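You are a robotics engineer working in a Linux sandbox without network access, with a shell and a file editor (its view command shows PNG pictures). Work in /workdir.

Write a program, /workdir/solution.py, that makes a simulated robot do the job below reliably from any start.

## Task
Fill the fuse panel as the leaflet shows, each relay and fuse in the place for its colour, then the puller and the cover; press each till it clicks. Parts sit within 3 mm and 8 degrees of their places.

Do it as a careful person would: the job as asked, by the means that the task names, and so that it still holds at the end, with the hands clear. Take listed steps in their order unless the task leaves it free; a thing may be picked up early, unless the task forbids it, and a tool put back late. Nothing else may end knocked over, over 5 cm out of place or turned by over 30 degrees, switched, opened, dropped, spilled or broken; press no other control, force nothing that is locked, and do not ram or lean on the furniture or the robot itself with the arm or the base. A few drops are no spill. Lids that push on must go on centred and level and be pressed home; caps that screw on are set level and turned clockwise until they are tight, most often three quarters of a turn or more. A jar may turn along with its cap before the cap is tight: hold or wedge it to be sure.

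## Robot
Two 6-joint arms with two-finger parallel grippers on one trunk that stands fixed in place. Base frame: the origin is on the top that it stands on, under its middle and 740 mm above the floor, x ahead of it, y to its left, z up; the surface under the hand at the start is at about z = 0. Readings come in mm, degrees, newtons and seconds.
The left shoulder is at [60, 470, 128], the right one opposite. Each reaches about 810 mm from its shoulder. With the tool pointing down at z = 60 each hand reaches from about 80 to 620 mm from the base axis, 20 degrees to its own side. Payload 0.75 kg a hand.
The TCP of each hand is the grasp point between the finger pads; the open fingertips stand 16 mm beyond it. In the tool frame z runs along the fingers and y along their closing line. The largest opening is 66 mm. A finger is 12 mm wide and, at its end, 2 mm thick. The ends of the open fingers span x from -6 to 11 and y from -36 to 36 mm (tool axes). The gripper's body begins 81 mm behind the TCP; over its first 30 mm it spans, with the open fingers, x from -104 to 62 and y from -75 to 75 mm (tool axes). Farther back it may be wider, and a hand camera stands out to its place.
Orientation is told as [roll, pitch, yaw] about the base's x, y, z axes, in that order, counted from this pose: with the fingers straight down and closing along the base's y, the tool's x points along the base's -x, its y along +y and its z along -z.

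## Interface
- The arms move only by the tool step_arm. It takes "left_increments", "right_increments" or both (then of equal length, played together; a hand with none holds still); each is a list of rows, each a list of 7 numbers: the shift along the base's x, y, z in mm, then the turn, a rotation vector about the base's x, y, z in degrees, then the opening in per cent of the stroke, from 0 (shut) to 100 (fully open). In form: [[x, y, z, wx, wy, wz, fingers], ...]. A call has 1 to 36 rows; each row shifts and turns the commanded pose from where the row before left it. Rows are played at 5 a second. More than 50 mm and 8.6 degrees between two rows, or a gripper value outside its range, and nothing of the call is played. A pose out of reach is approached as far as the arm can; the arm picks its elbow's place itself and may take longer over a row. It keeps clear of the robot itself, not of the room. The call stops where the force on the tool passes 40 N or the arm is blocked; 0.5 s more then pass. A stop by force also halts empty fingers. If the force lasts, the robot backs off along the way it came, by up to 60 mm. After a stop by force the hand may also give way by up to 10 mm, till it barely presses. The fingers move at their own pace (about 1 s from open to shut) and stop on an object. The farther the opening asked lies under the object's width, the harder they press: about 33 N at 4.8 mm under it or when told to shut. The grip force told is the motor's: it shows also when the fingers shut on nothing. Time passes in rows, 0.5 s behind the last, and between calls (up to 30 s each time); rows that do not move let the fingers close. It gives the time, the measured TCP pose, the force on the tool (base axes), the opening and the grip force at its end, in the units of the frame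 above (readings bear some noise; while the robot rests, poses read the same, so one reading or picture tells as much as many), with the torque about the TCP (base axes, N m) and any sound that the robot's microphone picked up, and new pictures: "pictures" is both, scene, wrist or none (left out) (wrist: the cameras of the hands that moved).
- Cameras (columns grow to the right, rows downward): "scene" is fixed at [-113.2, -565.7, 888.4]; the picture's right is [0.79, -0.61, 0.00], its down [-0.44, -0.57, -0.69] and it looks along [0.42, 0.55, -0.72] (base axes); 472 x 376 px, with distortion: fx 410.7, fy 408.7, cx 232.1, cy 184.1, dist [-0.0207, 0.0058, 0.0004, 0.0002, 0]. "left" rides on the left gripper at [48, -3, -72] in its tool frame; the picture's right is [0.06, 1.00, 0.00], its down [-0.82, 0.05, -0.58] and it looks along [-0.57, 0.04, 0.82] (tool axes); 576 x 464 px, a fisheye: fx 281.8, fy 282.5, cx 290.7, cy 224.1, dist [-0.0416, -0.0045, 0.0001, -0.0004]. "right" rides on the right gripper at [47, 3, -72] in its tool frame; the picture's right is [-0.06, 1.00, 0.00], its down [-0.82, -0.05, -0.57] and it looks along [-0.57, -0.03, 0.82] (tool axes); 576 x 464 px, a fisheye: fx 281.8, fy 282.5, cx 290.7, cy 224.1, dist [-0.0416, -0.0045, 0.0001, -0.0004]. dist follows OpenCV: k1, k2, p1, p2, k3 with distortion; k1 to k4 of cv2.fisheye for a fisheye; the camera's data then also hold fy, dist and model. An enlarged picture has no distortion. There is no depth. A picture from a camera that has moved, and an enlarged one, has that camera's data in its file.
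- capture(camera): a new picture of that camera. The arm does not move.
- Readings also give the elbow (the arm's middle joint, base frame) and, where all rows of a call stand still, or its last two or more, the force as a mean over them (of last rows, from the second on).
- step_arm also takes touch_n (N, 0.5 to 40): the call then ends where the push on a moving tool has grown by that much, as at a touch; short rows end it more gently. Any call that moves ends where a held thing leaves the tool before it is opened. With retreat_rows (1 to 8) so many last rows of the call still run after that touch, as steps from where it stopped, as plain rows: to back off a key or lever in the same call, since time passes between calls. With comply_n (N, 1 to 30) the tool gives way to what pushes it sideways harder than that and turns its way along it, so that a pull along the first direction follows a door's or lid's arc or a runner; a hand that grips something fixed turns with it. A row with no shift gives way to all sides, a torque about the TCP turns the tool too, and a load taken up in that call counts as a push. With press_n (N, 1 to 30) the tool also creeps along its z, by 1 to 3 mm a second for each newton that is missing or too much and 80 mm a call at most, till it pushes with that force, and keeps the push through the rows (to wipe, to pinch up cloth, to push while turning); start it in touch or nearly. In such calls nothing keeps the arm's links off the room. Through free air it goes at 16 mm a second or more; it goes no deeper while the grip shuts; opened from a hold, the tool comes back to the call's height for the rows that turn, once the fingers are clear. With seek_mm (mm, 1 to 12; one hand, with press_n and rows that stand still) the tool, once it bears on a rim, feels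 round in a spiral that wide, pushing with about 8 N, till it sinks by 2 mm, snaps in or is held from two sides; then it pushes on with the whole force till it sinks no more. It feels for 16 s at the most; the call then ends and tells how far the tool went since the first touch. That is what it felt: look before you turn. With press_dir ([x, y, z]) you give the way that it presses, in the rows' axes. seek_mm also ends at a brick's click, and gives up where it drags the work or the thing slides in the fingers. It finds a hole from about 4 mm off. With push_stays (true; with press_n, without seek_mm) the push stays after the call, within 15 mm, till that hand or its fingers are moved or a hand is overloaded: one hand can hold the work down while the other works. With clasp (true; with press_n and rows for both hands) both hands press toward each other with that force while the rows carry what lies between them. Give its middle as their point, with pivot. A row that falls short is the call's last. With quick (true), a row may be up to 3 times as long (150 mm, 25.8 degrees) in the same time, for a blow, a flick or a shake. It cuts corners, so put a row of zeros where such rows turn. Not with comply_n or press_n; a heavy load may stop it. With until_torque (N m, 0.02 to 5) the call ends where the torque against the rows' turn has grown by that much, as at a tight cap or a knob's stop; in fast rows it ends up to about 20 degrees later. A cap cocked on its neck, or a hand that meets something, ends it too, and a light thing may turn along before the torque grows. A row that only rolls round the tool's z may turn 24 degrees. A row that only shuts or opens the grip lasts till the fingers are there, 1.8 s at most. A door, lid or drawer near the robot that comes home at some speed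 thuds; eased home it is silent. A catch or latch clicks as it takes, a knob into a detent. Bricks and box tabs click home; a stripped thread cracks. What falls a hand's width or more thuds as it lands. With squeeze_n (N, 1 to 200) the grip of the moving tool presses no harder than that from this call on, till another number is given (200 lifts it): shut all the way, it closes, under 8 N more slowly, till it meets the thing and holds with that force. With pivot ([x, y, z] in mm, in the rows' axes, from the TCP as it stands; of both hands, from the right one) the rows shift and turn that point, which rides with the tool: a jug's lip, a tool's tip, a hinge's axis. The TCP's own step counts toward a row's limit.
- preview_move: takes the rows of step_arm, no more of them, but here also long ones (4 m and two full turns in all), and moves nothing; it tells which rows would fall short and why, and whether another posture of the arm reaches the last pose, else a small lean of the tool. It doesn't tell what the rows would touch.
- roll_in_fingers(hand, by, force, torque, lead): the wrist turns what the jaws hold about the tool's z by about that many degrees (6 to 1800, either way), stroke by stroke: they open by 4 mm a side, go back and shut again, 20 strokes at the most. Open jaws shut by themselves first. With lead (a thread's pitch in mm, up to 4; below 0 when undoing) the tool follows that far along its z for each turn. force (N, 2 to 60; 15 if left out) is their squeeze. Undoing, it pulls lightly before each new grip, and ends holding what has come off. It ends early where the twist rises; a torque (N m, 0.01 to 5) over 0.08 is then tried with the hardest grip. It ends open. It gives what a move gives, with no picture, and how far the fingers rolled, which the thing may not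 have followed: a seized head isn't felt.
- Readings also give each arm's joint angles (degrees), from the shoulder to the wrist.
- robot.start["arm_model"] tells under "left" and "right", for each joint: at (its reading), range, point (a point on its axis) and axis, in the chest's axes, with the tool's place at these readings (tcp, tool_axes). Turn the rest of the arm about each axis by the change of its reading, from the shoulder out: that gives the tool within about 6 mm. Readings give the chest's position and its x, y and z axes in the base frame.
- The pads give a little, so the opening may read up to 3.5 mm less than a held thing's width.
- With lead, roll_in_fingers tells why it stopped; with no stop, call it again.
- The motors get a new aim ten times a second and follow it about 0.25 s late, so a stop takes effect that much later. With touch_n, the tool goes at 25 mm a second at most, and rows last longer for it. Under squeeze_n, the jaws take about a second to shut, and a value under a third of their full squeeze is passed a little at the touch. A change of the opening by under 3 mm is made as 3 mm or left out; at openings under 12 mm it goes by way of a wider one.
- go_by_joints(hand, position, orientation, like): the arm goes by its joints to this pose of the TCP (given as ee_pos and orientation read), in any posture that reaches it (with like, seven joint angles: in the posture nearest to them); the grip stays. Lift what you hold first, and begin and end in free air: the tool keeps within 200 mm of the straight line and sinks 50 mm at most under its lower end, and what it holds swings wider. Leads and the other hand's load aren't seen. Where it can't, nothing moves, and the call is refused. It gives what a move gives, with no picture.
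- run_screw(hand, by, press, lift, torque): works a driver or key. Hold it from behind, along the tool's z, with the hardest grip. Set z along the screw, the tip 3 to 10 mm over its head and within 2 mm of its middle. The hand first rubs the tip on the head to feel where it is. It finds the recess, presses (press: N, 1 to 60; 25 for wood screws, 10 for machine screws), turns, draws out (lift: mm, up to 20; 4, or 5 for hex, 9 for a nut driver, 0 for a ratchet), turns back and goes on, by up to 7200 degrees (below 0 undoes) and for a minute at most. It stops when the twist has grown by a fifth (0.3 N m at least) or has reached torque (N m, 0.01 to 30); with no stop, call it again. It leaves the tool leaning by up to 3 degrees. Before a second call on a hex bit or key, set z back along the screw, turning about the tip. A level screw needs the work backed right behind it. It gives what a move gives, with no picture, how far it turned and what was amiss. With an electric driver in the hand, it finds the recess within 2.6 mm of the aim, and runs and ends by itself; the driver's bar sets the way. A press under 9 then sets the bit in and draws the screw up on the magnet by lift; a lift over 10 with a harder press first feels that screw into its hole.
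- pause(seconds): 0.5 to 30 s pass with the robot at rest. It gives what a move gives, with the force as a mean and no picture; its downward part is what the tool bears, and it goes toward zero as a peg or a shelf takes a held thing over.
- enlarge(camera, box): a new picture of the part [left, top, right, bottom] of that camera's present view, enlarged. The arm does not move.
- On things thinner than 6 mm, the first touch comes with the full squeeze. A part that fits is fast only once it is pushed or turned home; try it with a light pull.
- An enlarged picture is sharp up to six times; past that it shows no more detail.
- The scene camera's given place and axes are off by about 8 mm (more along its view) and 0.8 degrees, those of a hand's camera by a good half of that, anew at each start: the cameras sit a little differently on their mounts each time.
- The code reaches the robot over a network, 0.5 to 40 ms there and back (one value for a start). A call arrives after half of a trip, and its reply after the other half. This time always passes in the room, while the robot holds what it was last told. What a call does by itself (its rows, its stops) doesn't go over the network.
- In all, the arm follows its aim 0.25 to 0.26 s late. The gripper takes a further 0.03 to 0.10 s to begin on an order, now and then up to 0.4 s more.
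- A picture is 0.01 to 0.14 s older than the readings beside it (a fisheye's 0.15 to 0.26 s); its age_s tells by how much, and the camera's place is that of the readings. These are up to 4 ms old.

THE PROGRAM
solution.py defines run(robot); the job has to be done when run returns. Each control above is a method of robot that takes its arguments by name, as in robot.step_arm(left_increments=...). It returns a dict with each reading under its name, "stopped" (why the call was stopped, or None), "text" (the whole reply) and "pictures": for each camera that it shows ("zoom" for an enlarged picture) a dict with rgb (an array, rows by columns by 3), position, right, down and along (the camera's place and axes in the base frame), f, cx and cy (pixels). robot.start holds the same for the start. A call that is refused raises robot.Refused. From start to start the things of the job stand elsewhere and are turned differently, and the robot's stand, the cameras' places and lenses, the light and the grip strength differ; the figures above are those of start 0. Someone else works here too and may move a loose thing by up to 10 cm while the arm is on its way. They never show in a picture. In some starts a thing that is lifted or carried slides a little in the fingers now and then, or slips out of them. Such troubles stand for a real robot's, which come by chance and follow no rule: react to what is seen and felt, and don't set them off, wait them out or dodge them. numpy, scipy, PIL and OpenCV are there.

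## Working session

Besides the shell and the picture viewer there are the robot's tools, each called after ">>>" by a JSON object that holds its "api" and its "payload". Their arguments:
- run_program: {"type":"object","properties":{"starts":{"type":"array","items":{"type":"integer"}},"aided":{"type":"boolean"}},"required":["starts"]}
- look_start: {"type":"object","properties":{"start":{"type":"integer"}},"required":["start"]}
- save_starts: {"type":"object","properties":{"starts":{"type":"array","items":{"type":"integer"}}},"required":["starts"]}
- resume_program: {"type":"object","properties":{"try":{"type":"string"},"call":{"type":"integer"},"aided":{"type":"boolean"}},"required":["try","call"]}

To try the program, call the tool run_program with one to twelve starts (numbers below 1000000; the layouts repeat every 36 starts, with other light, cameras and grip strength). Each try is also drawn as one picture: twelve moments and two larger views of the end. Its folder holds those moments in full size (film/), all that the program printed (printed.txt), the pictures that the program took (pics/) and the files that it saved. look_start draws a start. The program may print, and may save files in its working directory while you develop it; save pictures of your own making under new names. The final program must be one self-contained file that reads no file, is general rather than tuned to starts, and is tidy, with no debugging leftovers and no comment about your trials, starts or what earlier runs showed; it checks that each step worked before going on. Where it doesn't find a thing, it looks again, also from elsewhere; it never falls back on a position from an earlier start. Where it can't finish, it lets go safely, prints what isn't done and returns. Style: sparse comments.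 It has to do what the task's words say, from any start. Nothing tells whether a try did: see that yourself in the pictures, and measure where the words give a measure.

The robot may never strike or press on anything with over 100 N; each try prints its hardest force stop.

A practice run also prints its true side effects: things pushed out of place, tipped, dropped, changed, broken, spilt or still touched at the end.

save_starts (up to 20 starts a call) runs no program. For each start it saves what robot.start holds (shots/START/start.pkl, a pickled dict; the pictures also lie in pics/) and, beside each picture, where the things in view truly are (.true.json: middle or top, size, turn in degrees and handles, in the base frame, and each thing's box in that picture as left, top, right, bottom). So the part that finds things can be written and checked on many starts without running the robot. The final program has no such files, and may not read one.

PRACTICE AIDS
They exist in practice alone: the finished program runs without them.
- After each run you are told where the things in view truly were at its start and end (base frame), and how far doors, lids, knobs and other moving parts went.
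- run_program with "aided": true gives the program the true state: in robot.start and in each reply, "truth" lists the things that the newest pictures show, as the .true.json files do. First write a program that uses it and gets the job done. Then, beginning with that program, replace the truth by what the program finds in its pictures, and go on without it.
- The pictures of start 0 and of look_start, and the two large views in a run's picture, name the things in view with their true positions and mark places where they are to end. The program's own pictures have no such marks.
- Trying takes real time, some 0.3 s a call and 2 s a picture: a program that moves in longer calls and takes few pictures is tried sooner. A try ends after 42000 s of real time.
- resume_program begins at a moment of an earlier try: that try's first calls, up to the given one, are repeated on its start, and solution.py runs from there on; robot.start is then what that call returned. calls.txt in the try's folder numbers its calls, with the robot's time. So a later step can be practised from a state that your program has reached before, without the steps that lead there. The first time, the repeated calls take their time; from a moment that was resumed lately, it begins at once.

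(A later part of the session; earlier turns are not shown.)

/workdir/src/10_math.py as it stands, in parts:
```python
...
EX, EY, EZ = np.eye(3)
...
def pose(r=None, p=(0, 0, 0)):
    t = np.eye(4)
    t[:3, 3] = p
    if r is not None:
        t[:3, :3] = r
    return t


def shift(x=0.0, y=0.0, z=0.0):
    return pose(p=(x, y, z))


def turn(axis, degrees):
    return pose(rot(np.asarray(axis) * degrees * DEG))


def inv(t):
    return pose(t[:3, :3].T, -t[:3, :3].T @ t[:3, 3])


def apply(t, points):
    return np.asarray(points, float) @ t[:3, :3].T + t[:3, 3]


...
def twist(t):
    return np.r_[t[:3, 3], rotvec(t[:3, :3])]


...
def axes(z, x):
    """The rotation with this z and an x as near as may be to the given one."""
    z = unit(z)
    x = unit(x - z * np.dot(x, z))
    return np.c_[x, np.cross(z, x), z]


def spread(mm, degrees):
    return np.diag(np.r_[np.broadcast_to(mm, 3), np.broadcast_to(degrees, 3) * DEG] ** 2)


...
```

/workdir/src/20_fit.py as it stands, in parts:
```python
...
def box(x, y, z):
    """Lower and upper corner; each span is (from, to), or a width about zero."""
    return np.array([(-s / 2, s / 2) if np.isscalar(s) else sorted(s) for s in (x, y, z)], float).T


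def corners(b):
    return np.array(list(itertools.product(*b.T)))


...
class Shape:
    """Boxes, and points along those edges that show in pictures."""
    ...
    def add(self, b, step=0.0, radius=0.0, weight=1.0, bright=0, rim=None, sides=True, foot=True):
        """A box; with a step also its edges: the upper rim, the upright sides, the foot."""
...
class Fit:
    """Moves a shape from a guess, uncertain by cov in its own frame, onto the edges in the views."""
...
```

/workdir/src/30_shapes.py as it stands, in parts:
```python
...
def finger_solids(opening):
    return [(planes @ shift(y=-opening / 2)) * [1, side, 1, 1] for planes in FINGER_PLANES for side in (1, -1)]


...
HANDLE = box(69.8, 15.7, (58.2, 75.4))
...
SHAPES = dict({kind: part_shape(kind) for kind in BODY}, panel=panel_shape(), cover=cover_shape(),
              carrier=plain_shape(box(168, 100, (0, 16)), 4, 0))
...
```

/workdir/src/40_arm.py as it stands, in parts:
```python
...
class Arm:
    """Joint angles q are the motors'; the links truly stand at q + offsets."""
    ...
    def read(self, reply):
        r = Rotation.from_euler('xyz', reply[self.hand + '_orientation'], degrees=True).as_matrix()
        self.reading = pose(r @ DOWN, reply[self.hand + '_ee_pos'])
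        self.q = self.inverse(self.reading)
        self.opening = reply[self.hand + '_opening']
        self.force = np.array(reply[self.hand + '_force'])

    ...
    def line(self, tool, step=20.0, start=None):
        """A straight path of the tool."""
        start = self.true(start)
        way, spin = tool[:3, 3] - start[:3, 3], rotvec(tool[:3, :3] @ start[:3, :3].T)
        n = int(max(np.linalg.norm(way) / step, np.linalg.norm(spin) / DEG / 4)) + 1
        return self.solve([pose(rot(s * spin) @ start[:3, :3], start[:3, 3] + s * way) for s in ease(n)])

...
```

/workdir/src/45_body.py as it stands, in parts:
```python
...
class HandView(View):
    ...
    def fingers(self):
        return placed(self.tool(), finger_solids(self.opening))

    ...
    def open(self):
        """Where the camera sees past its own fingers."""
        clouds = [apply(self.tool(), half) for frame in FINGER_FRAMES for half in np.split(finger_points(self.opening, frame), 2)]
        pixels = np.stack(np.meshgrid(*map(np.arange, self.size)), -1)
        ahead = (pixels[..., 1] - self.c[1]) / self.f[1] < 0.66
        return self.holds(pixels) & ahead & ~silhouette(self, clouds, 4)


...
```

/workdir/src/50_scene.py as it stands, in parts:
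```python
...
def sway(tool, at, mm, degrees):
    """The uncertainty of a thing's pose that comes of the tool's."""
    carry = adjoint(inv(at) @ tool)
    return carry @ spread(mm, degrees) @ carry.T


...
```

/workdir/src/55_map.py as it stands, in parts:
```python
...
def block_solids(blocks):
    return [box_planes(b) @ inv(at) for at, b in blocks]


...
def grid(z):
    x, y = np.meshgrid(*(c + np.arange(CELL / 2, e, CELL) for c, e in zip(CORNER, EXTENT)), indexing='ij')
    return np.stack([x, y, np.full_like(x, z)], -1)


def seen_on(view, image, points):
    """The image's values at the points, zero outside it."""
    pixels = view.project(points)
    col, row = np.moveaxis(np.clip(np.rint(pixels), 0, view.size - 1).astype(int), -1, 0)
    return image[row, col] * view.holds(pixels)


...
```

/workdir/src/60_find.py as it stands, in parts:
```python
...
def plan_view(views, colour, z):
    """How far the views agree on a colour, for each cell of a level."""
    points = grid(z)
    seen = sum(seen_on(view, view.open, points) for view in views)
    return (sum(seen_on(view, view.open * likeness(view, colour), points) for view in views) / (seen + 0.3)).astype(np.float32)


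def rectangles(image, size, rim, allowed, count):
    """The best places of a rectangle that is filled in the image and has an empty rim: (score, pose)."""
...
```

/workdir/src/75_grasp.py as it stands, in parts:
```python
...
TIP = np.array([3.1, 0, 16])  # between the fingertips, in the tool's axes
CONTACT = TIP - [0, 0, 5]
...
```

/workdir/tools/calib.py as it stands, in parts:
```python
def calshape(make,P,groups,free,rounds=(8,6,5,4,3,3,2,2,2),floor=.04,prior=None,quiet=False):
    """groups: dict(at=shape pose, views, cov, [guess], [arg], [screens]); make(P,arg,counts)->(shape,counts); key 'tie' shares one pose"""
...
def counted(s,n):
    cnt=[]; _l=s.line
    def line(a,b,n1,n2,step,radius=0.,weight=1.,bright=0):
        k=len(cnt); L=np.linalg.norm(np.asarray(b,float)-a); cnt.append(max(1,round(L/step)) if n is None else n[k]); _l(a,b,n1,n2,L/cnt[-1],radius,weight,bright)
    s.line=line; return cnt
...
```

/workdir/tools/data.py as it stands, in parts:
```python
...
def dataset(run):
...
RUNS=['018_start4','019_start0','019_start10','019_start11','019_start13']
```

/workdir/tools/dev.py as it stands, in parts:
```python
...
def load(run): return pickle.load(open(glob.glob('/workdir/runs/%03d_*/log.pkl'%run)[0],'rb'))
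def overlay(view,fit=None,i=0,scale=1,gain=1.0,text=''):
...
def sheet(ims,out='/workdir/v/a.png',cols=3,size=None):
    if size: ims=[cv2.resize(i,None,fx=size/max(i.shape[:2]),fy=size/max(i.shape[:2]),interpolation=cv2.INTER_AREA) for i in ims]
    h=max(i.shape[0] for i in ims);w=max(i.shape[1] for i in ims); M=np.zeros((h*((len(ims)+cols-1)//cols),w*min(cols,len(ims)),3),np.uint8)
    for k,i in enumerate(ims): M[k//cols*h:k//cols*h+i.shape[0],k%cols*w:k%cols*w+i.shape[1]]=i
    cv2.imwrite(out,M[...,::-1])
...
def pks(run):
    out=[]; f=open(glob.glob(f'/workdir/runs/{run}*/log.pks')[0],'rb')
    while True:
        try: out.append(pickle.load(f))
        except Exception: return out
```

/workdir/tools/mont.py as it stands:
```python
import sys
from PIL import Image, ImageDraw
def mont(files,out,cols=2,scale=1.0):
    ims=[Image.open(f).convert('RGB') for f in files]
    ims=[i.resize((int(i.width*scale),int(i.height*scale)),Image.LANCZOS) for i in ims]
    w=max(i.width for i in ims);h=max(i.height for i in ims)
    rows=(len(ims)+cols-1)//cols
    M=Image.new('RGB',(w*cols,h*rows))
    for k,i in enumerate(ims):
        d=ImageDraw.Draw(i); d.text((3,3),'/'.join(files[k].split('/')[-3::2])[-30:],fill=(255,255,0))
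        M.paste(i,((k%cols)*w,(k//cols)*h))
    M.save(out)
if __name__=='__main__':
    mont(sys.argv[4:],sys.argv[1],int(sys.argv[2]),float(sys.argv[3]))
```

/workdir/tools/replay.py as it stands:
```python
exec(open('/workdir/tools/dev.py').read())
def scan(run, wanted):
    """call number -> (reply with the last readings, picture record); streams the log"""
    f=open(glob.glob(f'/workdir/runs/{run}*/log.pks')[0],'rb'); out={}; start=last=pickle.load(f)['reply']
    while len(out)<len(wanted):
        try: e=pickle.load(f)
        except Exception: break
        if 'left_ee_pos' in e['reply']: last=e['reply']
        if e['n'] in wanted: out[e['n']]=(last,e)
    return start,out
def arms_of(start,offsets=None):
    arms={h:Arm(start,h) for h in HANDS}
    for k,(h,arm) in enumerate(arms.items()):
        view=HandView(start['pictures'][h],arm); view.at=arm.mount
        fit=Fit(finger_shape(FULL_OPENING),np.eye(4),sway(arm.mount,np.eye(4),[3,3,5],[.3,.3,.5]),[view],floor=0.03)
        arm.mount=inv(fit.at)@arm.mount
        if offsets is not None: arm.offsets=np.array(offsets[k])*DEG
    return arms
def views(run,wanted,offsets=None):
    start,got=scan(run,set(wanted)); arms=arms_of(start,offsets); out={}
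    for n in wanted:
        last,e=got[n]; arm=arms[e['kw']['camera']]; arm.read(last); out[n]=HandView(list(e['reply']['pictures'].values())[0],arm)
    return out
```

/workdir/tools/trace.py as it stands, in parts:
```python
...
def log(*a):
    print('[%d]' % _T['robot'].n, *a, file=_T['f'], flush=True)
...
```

View /workdir/v/a.jpg

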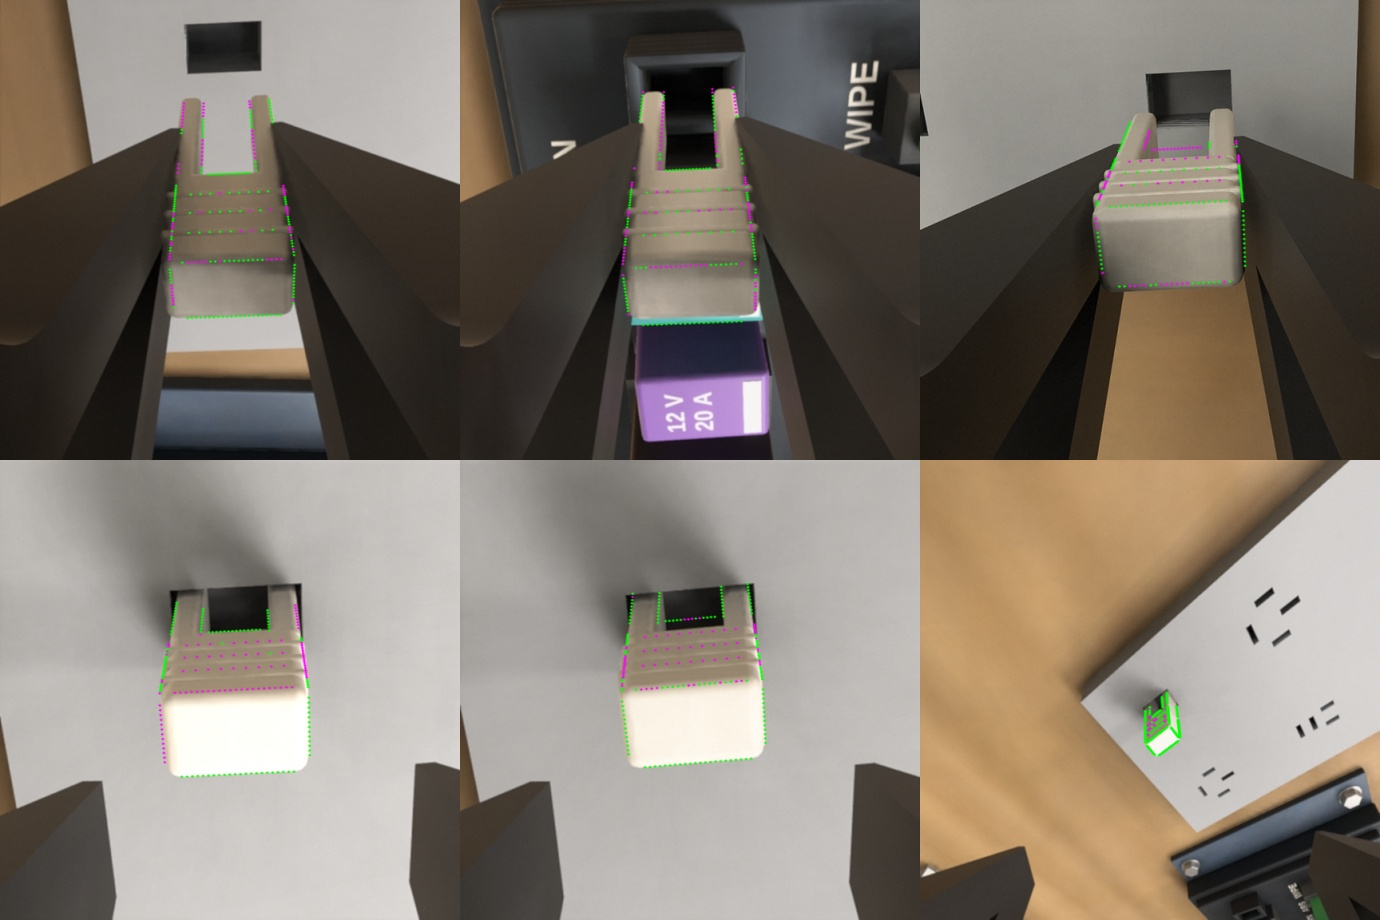

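```bash
cd /workdir && cat > exp/p3.py <<'E'
exec(open('/workdir/tools/replay.py').read())
A,B=pickle.load(open('/workdir/exp/puller.pkl','rb'))
def less(v,s):
    if v.f[0]<1000: return v
    v.rgb=cv2.resize(v.rgb,None,fx=s,fy=s,interpolation=cv2.INTER_AREA); s=v.rgb.shape[0]/v.size[1]; v.f=v.f*s; v.c=(v.c+.5)*s-.5; v.size=np.array(v.rgb.shape[1::-1])
    v.smooth=cv2.GaussianBlur((v.rgb*v.arm.gain).astype(np.float32),(0,0),.7); return v
for D in (A,B):
    for k in D:
        if k not in (737,749 if D is A else 0,759,767,774,782,739 if D is B else 0): less(D[k],.6)
R=float(sys.argv[1])
def make(P,arg,cnt):
    s=Shape(); c=counted(s,cnt)
    s.add(box(P['W'],P['T'],(P['Hb'],42)),1.0,R,foot=False)
    for side in (-1,1):
        s.add(box((P['Xi']*side,P['Xo']*side),P['Tl'],(0,P['Hb'])),1.2,0.6,rim=False,foot=False)
        for f in (-1,1):
            s.line([side*(P['Xi']+.2),f*P['Tl']/2,P['Ze']],[side*(P['Xo']-.2),f*P['Tl']/2,P['Ze']],-EZ,f*EY,0.3,0.6,2)
        s.line([-P['Xi'],side*P['T']/2,P['Hb']],[P['Xi'],side*P['T']/2,P['Hb']],-EZ,side*EY,0.6,0,1.5)
    return s,c
P=dict(W=13,T=8,Hb=24,Xi=3.5,Xo=6.5,Tl=8,Ze=0)
S=make(P,None,None)[0]
G=[]
def hand(v,depth,tilt=0):
    v.at=v.arm.mount; best=None
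    for d in (depth-2,depth,depth+2):
      for t in {tilt,-tilt}:
        g=shift(*CONTACT)@turn(EY,t)@shift(*-CONTACT)@inv(pose(axes(-EZ,EY),[0,0,42-d]-axes(-EZ,EY)@TIP))
        f=Fit(S,g,sway(shift(*CONTACT),g,[2,.7,2],[2,5,2]),[v],finger_solids(v.opening),floor=.03)
        if best is None or f.score>best.score: best=f
    print('hand',round(best.share,2),best.count,twist(inv(g)@best.at)*[1,1,1,57,57,57])
    G.append(dict(at=best.at,views=[v],cov=spread(2,3),screens=finger_solids(v.opening)))
for k in (791,793,813,825): hand(A[k],28)
for k in (749,751): hand(B[k],26,10)
def slot(v,x,y,yaw):
    best=None
    for a in yaw:
        g=shift(x,y,4)@turn(EZ,a); scr=block_solids([(g,box(60,60,(-4,11.5)))])+v.fingers()
        f=Fit(S,g,spread([3.5,3.5,1],[1,1,3]),[v],scr,floor=.03)
        if best is None or f.score>best.score: best=f
    if best.share>.6: G.append(dict(at=best.at,views=[v],cov=spread(1.5,1),screens=scr))
for k in (739,751,759,762,767,769,774,776,782,785): slot(A[k],325,-190,range(-12,13,6))
for k in (741,): slot(B[k],266,-118,range(-12,13,6))
P=calshape(make,P,G,list(P),rounds=(4,3,3,2,2,2),floor=.03,prior=dict(Ze=.2))
S=make(P,None,None)[0]
F=[Fit(S,g['at'],g['cov'],g['views'],g['screens'],floor=.03,searches=0) for g in G]
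print(np.array([f.share for f in F]),np.mean([f.score for f in F]))
sheet([overlay(G[k]['views'][0],F[k]) for k in (0,1,4,6,9,5)],'/workdir/v/a.jpg',3)
E
python3 exp/p3.py 0.8 | tail -2; python3 exp/p3.py 1.6 | tail -2;python3 exp/p3.py 1.2
```

```text
inl 0.7523686477174849 med 0.35141433162621794 W=13.174(0.05) T=7.955(0.04) Hb=24.065(0.08) Xi=3.487(0.02) Xo=6.612(0.03) Tl=7.768(0.16) Ze=0.069(0.18)
[0.75 0.75 0.78 0.69 0.73 0.74 0.81 0.88 0.93 0.83 1.   0.82 0.93 0.84 0.91 0.85 0.92] 0.5864220069118958
inl 0.7418015774180158 med 0.3744074116866542 W=13.309(0.05) T=8.108(0.04) Hb=24.127(0.08) Xi=3.496(0.02) Xo=6.626(0.03) Tl=7.689(0.16) Ze=0.157(0.18)
[0.75 0.7  0.68 0.78 0.78 0.83 0.82 0.83 0.8  0.78 0.94 0.81 0.96 0.82 0.9  0.88 0.82] 0.5774698370377874
hand 0.75 118 [ 0.05 -0.44 -3.05  2.19 -0.55 -0.36]
hand 0.68 109 [ 0.21  1.01  0.57  1.09 -0.61 -0.24]
hand 0.7 110 [-0.22  1.61 -1.83  7.36 -0.04  0.04]
hand 0.73 114 [ 0.09  1.62 -1.87  7.47  0.75 -0.3 ]
hand 0.81 90 [ 0.34  1.99 -2.01  0.53 -0.41  0.16]
hand 0.78 86 [-0.1   1.92 -2.43  0.69  0.27 -0.2 ]
inl 0.756266205704408 med 0.3545041296319671 W=13.269(0.05) T=7.990(0.04) Hb=23.870(0.08) Xi=3.431(0.02) Xo=6.589(0.03) Tl=7.816(0.16) Ze=0.061(0.18)
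[0.69 0.7  0.82 0.71 0.8  0.77 0.79 0.88 0.88 0.86 0.98 0.8  0.95 0.85 0.89 0.93 0.77] 0.5804671490512607
```

View /workdir/v/a.jpg

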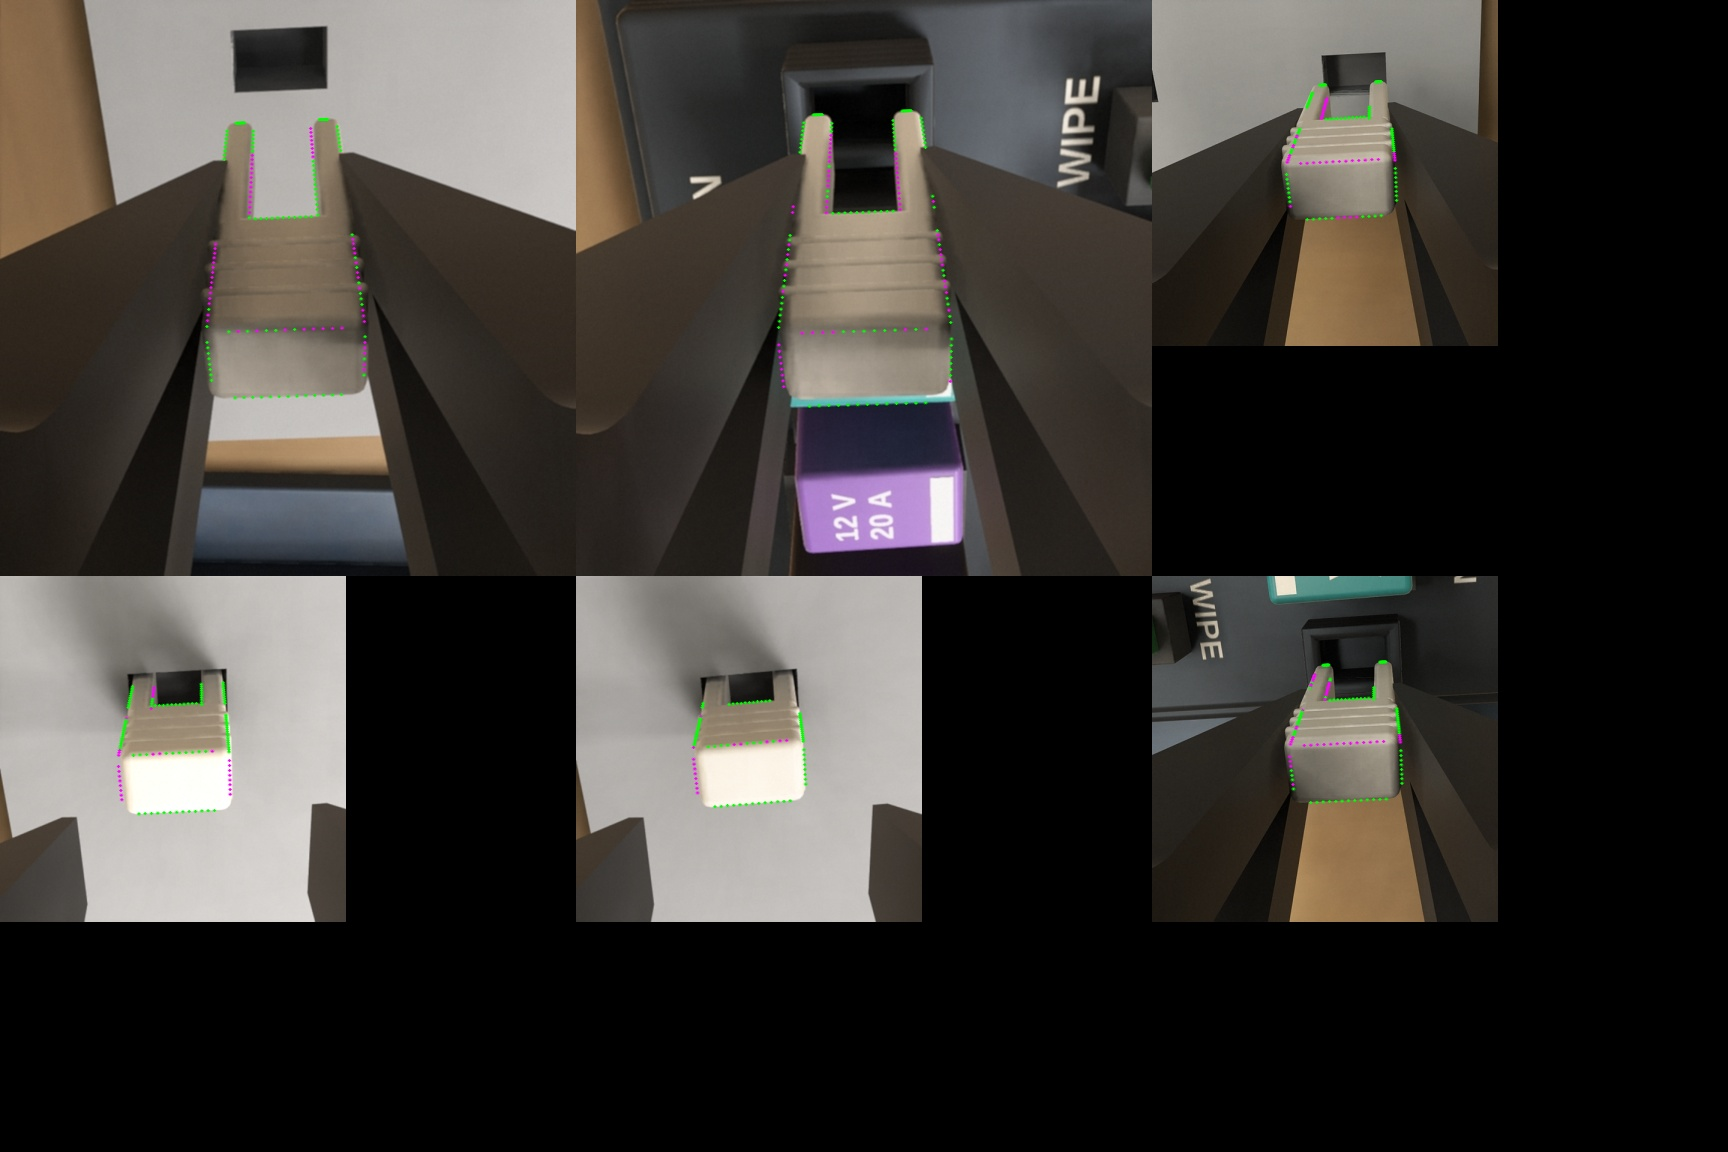

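```bash
cd /workdir
cat > exp/c1.py <<'E'
exec(open('/workdir/tools/replay.py').read())
def survey_views(run,offs,upto=34):
    start,got=scan(run,set(range(1,upto+1)))
    ns=[n for n,(l,e) in got.items() if e['name']=='capture']
    return list(views(run,ns,offs).values())
sets=[('020_start0',survey_views('020_start0',[[1.4,-.3,.5,-2.7,.8,.5],[-.1,0,.3,.7,-.4,2.8]])),('020_start11',survey_views('020_start11',[[1.1,-1,1.1,-2.6,-1,-.6],[-2,-1,1,4.9,0,2.3]]))]
exec(open('/workdir/tools/data.py').read())
for r in RUNS[1:]: sets.append((r,dataset(r)[0].views))
ims=[]
for name,V in sets:
    cells=grid(0); allowed=(cells[...,0]>120)&(cells[...,0]<580)
    pv=plan_view(V,'black',70); ims.append((np.dstack([pv]*3)*255).astype(np.uint8)[::-1,::-1])
    print(name)
    for score,at in rectangles(pv,(70,16),14,allowed,5):
        t=time.time(); f=Fit(SHAPES['cover'],at,spread([4,4,.5],[.1,.1,4]),V,floor=.025)
        print('   %.2f'%score,at[:2,3],'share %.2f score %.2f n%d'%(f.share,f.score,f.count),f.at[:2,3].round())
sheet(ims,'/workdir/v/a.png',3)
E
python3 exp/c1.py
```

```text
020_start0
   0.57 [550. -34.] share 0.49 score 0.24 n4611 [545. -36.]
   0.50 [550.  18.] share 0.51 score 0.26 n4947 [549.  16.]
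   0.44 [ 558. -646.] share 0.40 score 0.20 n2013 [ 555. -642.]
   0.41 [ 558. -462.] share 0.35 score 0.19 n2262 [ 563. -465.]
   0.40 [ 546. -558.] share 0.41 score 0.19 n2464 [ 547. -558.]
020_start11
   0.58 [418. 734.] share 0.25 score 0.10 n802 [416. 731.]
   0.57 [ 558. -134.] share 0.28 score 0.16 n2508 [ 558. -137.]
   0.56 [366. 430.] share 0.52 score 0.33 n2857 [366. 430.]
   0.51 [406. 670.] share 0.25 score 0.11 n861 [407. 669.]
   0.49 [558. -82.] share 0.35 score 0.19 n3235 [558. -86.]
019_start0
   0.56 [550. -34.] share 0.45 score 0.23 n4321 [546. -37.]
   0.50 [550.  18.] share 0.47 score 0.25 n4664 [547.  14.]
   0.44 [ 554. -466.] share 0.38 score 0.18 n2312 [ 552. -463.]
   0.43 [358. 534.] share 0.65 score 0.38 n3024 [357. 534.]
   0.42 [ 570. -634.] share 0.41 score 0.20 n2172 [ 568. -633.]
019_start10
   0.60 [ 550. -194.] share 0.37 score 0.20 n3030 [ 548. -190.]
   0.58 [366. 422.] share 0.55 score 0.35 n3036 [366. 425.]
   0.47 [ 554. -142.] share 0.38 score 0.20 n3349 [ 549. -135.]
   0.46 [ 554. -710.] share 0.34 score 0.18 n1568 [ 552. -702.]
   0.39 [ 562. -614.] share 0.32 score 0.17 n1670 [ 554. -608.]
019_start11
   0.57 [366. 430.] share 0.51 score 0.31 n2945 [373. 432.]
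   0.56 [414. 710.] share 0.22 score 0.09 n796 [414. 715.]
   0.54 [ 562. -130.] share 0.28 score 0.16 n2454 [ 558. -133.]
   0.53 [422. 762.] share 0.24 score 0.11 n926 [428. 763.]
   0.50 [402. 650.] share 0.20 score 0.09 n793 [409. 652.]
019_start13
   0.61 [ 530. -246.] share 0.45 score 0.23 n3603 [ 527. -249.]
   0.57 [418. 414.] share 0.55 score 0.33 n3571 [417. 412.]
   0.56 [ 530. -194.] share 0.45 score 0.25 n3828 [ 529. -199.]
   0.47 [ 490. -598.] share 0.35 score 0.15 n1770 [ 494. -603.]
   0.41 [ 538. -694.] share 0.38 score 0.15 n1851 [ 536. -694.]
```

View /workdir/v/a.png

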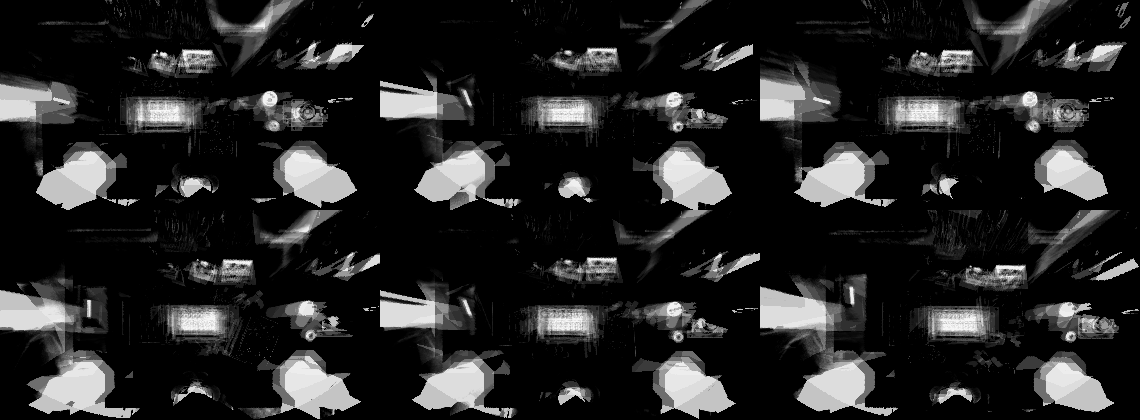

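```bash
cd /workdir && python3 - <<'E'
s=open('exp/c1.py').read()
i=s.index('ims=[]')
s=s[:i]+'''
for name,V in sets:
    cells=grid(0); allowed=(cells[...,0]>120)&(cells[...,0]<580)
    pv=plan_view(V,'black',70)**3
    print(name); t=time.time()
    for score,at in rectangles(pv,(70,16),10,allowed,10):
        handle=apply(at,corners(HANDLE))
        near=sorted((v for v in V if seen_on(v,v.open,handle).all()),key=lambda v:np.linalg.norm(v.at[:3,3]-handle.mean(0)))[:2]
        F=[Fit(SHAPES['cover'],at,spread([5,5,2],[.7,.7,4]),[v],v.fingers(),floor=.025) for v in near]
        if sum(f.share for f in F)>1.05: print('   %.2f'%score,at[:2,3],[('%.2f %.2f n%d'%(f.share,f.score,f.count),f.at[:2,3].round()) for f in F])
    print(time.time()-t)
'''
open('exp/c2.py','w').write(s)
E
python3 exp/c2.py
```

```text
020_start0
   0.56 [550. -30.] [('0.54 0.32 n296', array([549., -34.])), ('0.52 0.33 n254', array([546., -30.]))]
   0.44 [550.  22.] [('0.65 0.35 n318', array([552.,  23.])), ('0.53 0.33 n338', array([552.,  15.]))]
   0.39 [354. 530.] [('0.94 0.67 n395', array([356., 535.])), ('0.86 0.57 n472', array([359., 537.]))]
   0.35 [306.  74.] [('0.53 0.34 n204', array([306.,  66.])), ('0.59 0.41 n254', array([305.,  75.]))]
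1.10001802444458
020_start11
   0.41 [366. 430.] [('0.93 0.70 n440', array([366., 429.])), ('0.83 0.59 n458', array([371., 433.]))]
0.8330698013305664
019_start0
   0.49 [358. 534.] [('0.92 0.66 n398', array([357., 534.])), ('0.81 0.53 n485', array([357., 533.]))]
   0.43 [550.  22.] [('0.52 0.31 n332', array([545.,  23.])), ('0.55 0.31 n296', array([545.,  20.]))]
1.029341697692871
019_start10
   0.56 [ 550. -190.] [('0.51 0.33 n284', array([ 547., -190.])), ('0.59 0.38 n274', array([ 549., -183.]))]
   0.44 [366. 422.] [('0.84 0.61 n387', array([366., 424.])), ('0.94 0.66 n532', array([366., 425.]))]
   0.37 [ 550. -138.] [('0.55 0.35 n322', array([ 552., -146.])), ('0.53 0.31 n283', array([ 551., -146.]))]
1.0818336009979248
019_start11
   0.45 [370. 430.] [('0.88 0.65 n432', array([367., 429.])), ('0.93 0.68 n494', array([368., 429.]))]
0.8828229904174805
019_start13
   0.57 [418. 414.] [('0.81 0.57 n451', array([417., 413.])), ('0.84 0.60 n427', array([419., 414.]))]
   0.47 [ 530. -190.] [('0.64 0.39 n347', array([ 537., -202.])), ('0.53 0.32 n314', array([ 531., -198.]))]
   0.32 [286.  22.] [('0.55 0.31 n212', array([280.,  13.])), ('0.55 0.35 n186', array([283.,  24.]))]
1.0162458419799805
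```

```bash
cd /workdir && for s in 0 11; do awk '/INSTALL 13/{exit} {print}' runs/020_start$s/trace.txt | grep -B3 TROUBLE | grep -v "^--" | grep -v "seen\|TROUBLE" | cut -c1-150; done; for s in 0 11; do awk '/INSTALL 13/{exit} {print}' runs/020_start$s/trace.txt | grep "snap" | grep -v "push 0" | cut -c1-100; done
```

```text
[552]   set down [194.2  30.4  17. ]
[556]   pick yellow[194, 30, 4]0.90 right axis 0 open+10 tilt 0 skew 0
[559]     fit pick right 0.13 n21 [-1.6 -0.3  2.1 -0.   1.8  0. ]
[680]   set down [198.6  37.8  17.9]
[685]   pick green[194, 30, 4]0.90 right axis 0 open+10 tilt 0 skew 0
[688]     fit pick right 0.70 n121 [ 1.5  2.7 -6.   0.5 -0.2  0.1]
[90]   set down [121.2 -38.8  27.1]
[94]   pick grey[114, -34, 14]0.90 right axis 0 open+10 tilt 0 skew 0
[97]     fit pick right 0.11 n14 [-0.8  1.2  3.2 -0.  -0.5 -0. ]
[313]   pick orange[200, 217, 4]1.00 right axis 0 open+10 tilt 40 skew 0
[316]     fit pick right 0.61 n105 [-0.2  1.3  2.1 -1.8 -0.   0.1]
[363]   pick yellow[193, -31, 4]1.00 right axis 0 open+10 tilt 0 skew 0
[365]     fit pick right 0.59 n96 [-0.1 -1.4  1.1 -0.6 -0.2  0. ]
[379]   set down [197.7  52.2  17.1]
[384]   pick yellow[194, 46, 4]0.90 right axis 0 open+10 tilt 0 skew 0
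[387]     fit pick right 0.66 n99 [-3.4 -4.3 -1.6  0.2 -0.6  0.2]
[536]   pick red[432, 28, 4]0.97 left axis 0 open+10 tilt 10 skew 0
[538]     fit pick left 0.69 n104 [ 1.3 -1.7  1.2  1.3  0.   0.2]
[74]     push 32 [ 0.3 -0.4 -1.  -0.3  0.5  0.5] [ 4.9 -2.6 27.4] ['snap'] 
[117]     push 26 [-0.1 -0.7 -0.4 -0.4  0.5  0.6] [ 4.1 -2.5 24.9] ['snap'] 
[159]     push 32 [ 0.5  0.8 -0.6 -0.3  0.6  0.8] [-0.1  3.4 23.8] ['snap'] 
[201]     push 32 [ 0.4 -0.2  0.1 -0.9  0.9  0.9] [ 2.7 -2.4 27.8] ['snap'] 
[245]     push 32 [-0.2 -0.1 -0.6 -1.   1.   0.9] [ 6.1 -4.2 28.8] ['snap'] 
[300]     push 19 [ 0.2 -0.6 -0.5 -0.4  0.1  0.2] [ 4.2 -1.3 16.4] ['snap'] 
[361]     push 26 [-0.7 -0.1 -0.1 -0.1  0.3  0.2] [ 4.2 -4.3 22.9] ['snap'] 
[421]     push 26 [-0.8 -0.5  0.2 -0.1  0.3  0.3] [ 1.8 -0.3 22.1] ['snap'] 
[479]     push 26 [ 0.1 -0.3 -1.3 -0.3  0.4  0.6] [ 3.7 -0.5 19.5] ['snap'] 
[537]     push 19 [ 0.4 -0.  -0.3  0.1  0.2 -0.1] [-0.4  0.8 15.1] ['snap'] 
[604]     push 12 [-1.2 -0.1  1.5 -0.3  0.4 -0.1] [-0.3  2.1  9.2] ['snap'] 
[662]     push 19 [-0.8 -1.7  0.7 -0.6  0.7  0.7] [ 2.  -2.  17.1] ['snap'] 
[732]     push 19 [ 0.1  0.6  0.2  0.1 -0.1 -0. ] [ 0.3 -1.4 18.4] ['snap'] 
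[76]     push 26 [ 0.3 -0.2 -0.3 -0.5  0.4  0.4] [ 2.6 -0.3 24. ] ['snap'] 
[145]     push 26 [ 0.1  0.1  0.5 -0.4  0.3  0.3] [-0.2  2.1 22.1] ['snap'] 
[199]     push 26 [ 0.2  0.6 -0.4 -0.6  0.7  0.4] [ 5.5 -6.3 25.6] ['snap'] 
[254]     push 32 [-0.8 -0.2 -0.  -1.5  2.2  1. ] [-0.6  7.1 27.4] ['snap'] 
[303]     push 32 [-0.3 -1.1 -0.2  0.5  0.9 -0.7] [ 4.6  2.9 30. ] ['snap'] 
[356]     push 12 [-0.5  0.   1.5 -0.2  0.   0.2] [-1.2  3.9 11. ] ['snap'] 
[432]     push 12 [ 0.  -0.   1.5 -0.2  0.2  0.1] [ 0.3 -0.1 11.7] ['snap'] 
[484]     push 19 [ 0.7 -0.3 -0.7 -0.3 -0.   0.2] [ 0.7  1.5 16.4] ['snap'] 
[529]     push 19 [-0.2 -0.   0.5  0.6  1.4 -0.5] [-0.2 -5.8 15.2] ['snap'] 
[582]     push 26 [ 0.5  0.2  0.4  0.8  0.8 -0.7] [ 6.3  8.  24.3] ['snap'] 
[629]     push 19 [-1.2  0.7  1.4  0.8  1.7 -0.7] [ 2.2 -0.4 18.9] ['snap'] 
[680]     push 19 [-0.1  0.5  0.6  0.4  1.2 -0.6] [ 3.   2.7 18.2] ['snap'] 
[731]     push 26 [ 0.2  0.2  0.4  0.6  0.8 -0.9] [ 5.1  5.8 26.4] ['snap'] 
```

```bash
cd /workdir && python3 tools/mont.py v/a.jpg 4 0.6 runs/020_start0/t0559_pick.jpg runs/020_start0/t0688_pick.jpg runs/020_start11/t0097_pick.jpg runs/020_start11/t0316_pick.jpg runs/020_start11/t0365_pick.jpg runs/020_start11/t0387_pick.jpg runs/020_start11/t0538_pick.jpg; sed -n '/INSTALL 10/,/INSTALL 11/p' runs/020_start0/trace.txt | cut -c1-150 | head -24
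```

```text
[540] INSTALL 10 ('fuse', 'yellow', -26, -33) t=835 real=775 wait=738
[540]   examine yellow?[483, 228, 5]1.08
[542]     fit sight left 0.00 n0 [0. 0. 0. 0. 0. 0.]
[543]     seen yellow[482, 226, 4]1.00
[543]   pick yellow[482, 226, 4]1.00 left axis 0 open+10 tilt 0 skew 0
[546]     fit pick left 0.79 n153 [-0.5  1.1  1.2 -0.1  0.3 -0.3]
[548]     line_up [ 0.1 -0.4 -0.3]
[550]     grip left 0.0 27.6 33.3 [-1.6  0.8  4.4]
[552]     fit look_in_hand left 0.81 n126 [-0.1  0.2 -0.1  2.9 -0.2  0.4]
[552]   set down [194.2  30.4  17. ]
[556]   pick yellow[194, 30, 4]0.90 right axis 0 open+10 tilt 0 skew 0
[559]     fit pick right 0.13 n21 [-1.6 -0.3  2.1 -0.   1.8  0. ]
[559] TROUBLE it does not lie as expected
[559]   recover
[561]   examine yellow?[194, 30, 4]0.90
[564]     fit sight left 0.93 n336 [-0.7 -0.9  0.9 -0.   0.2  0.1]
[565]     seen yellow[196, 90, 4]0.99
[565]   pick yellow[196, 90, 4]0.99 right axis 0 open+10 tilt 10 skew 0
[568]     fit pick right 0.77 n136 [ 1.4 -0.7 -1.9 -0.2 -0.3 -0.1]
[570]     line_up [-0.3 -0.  -0.8]
[572]     grip right 0.0 27.6 32.7 [-1.8 -5.6  3.3]
[574]     fit look_in_hand right 0.84 n115 [-0.1  0.4  0.6  2.9  0.4  0.1]
[574]   hand over at [210.   0. 120.]
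[576]     fit look_in_hand right 0.85 n126 [ 0.  -0.2  0.2  0.5  0.  -0.1]
```

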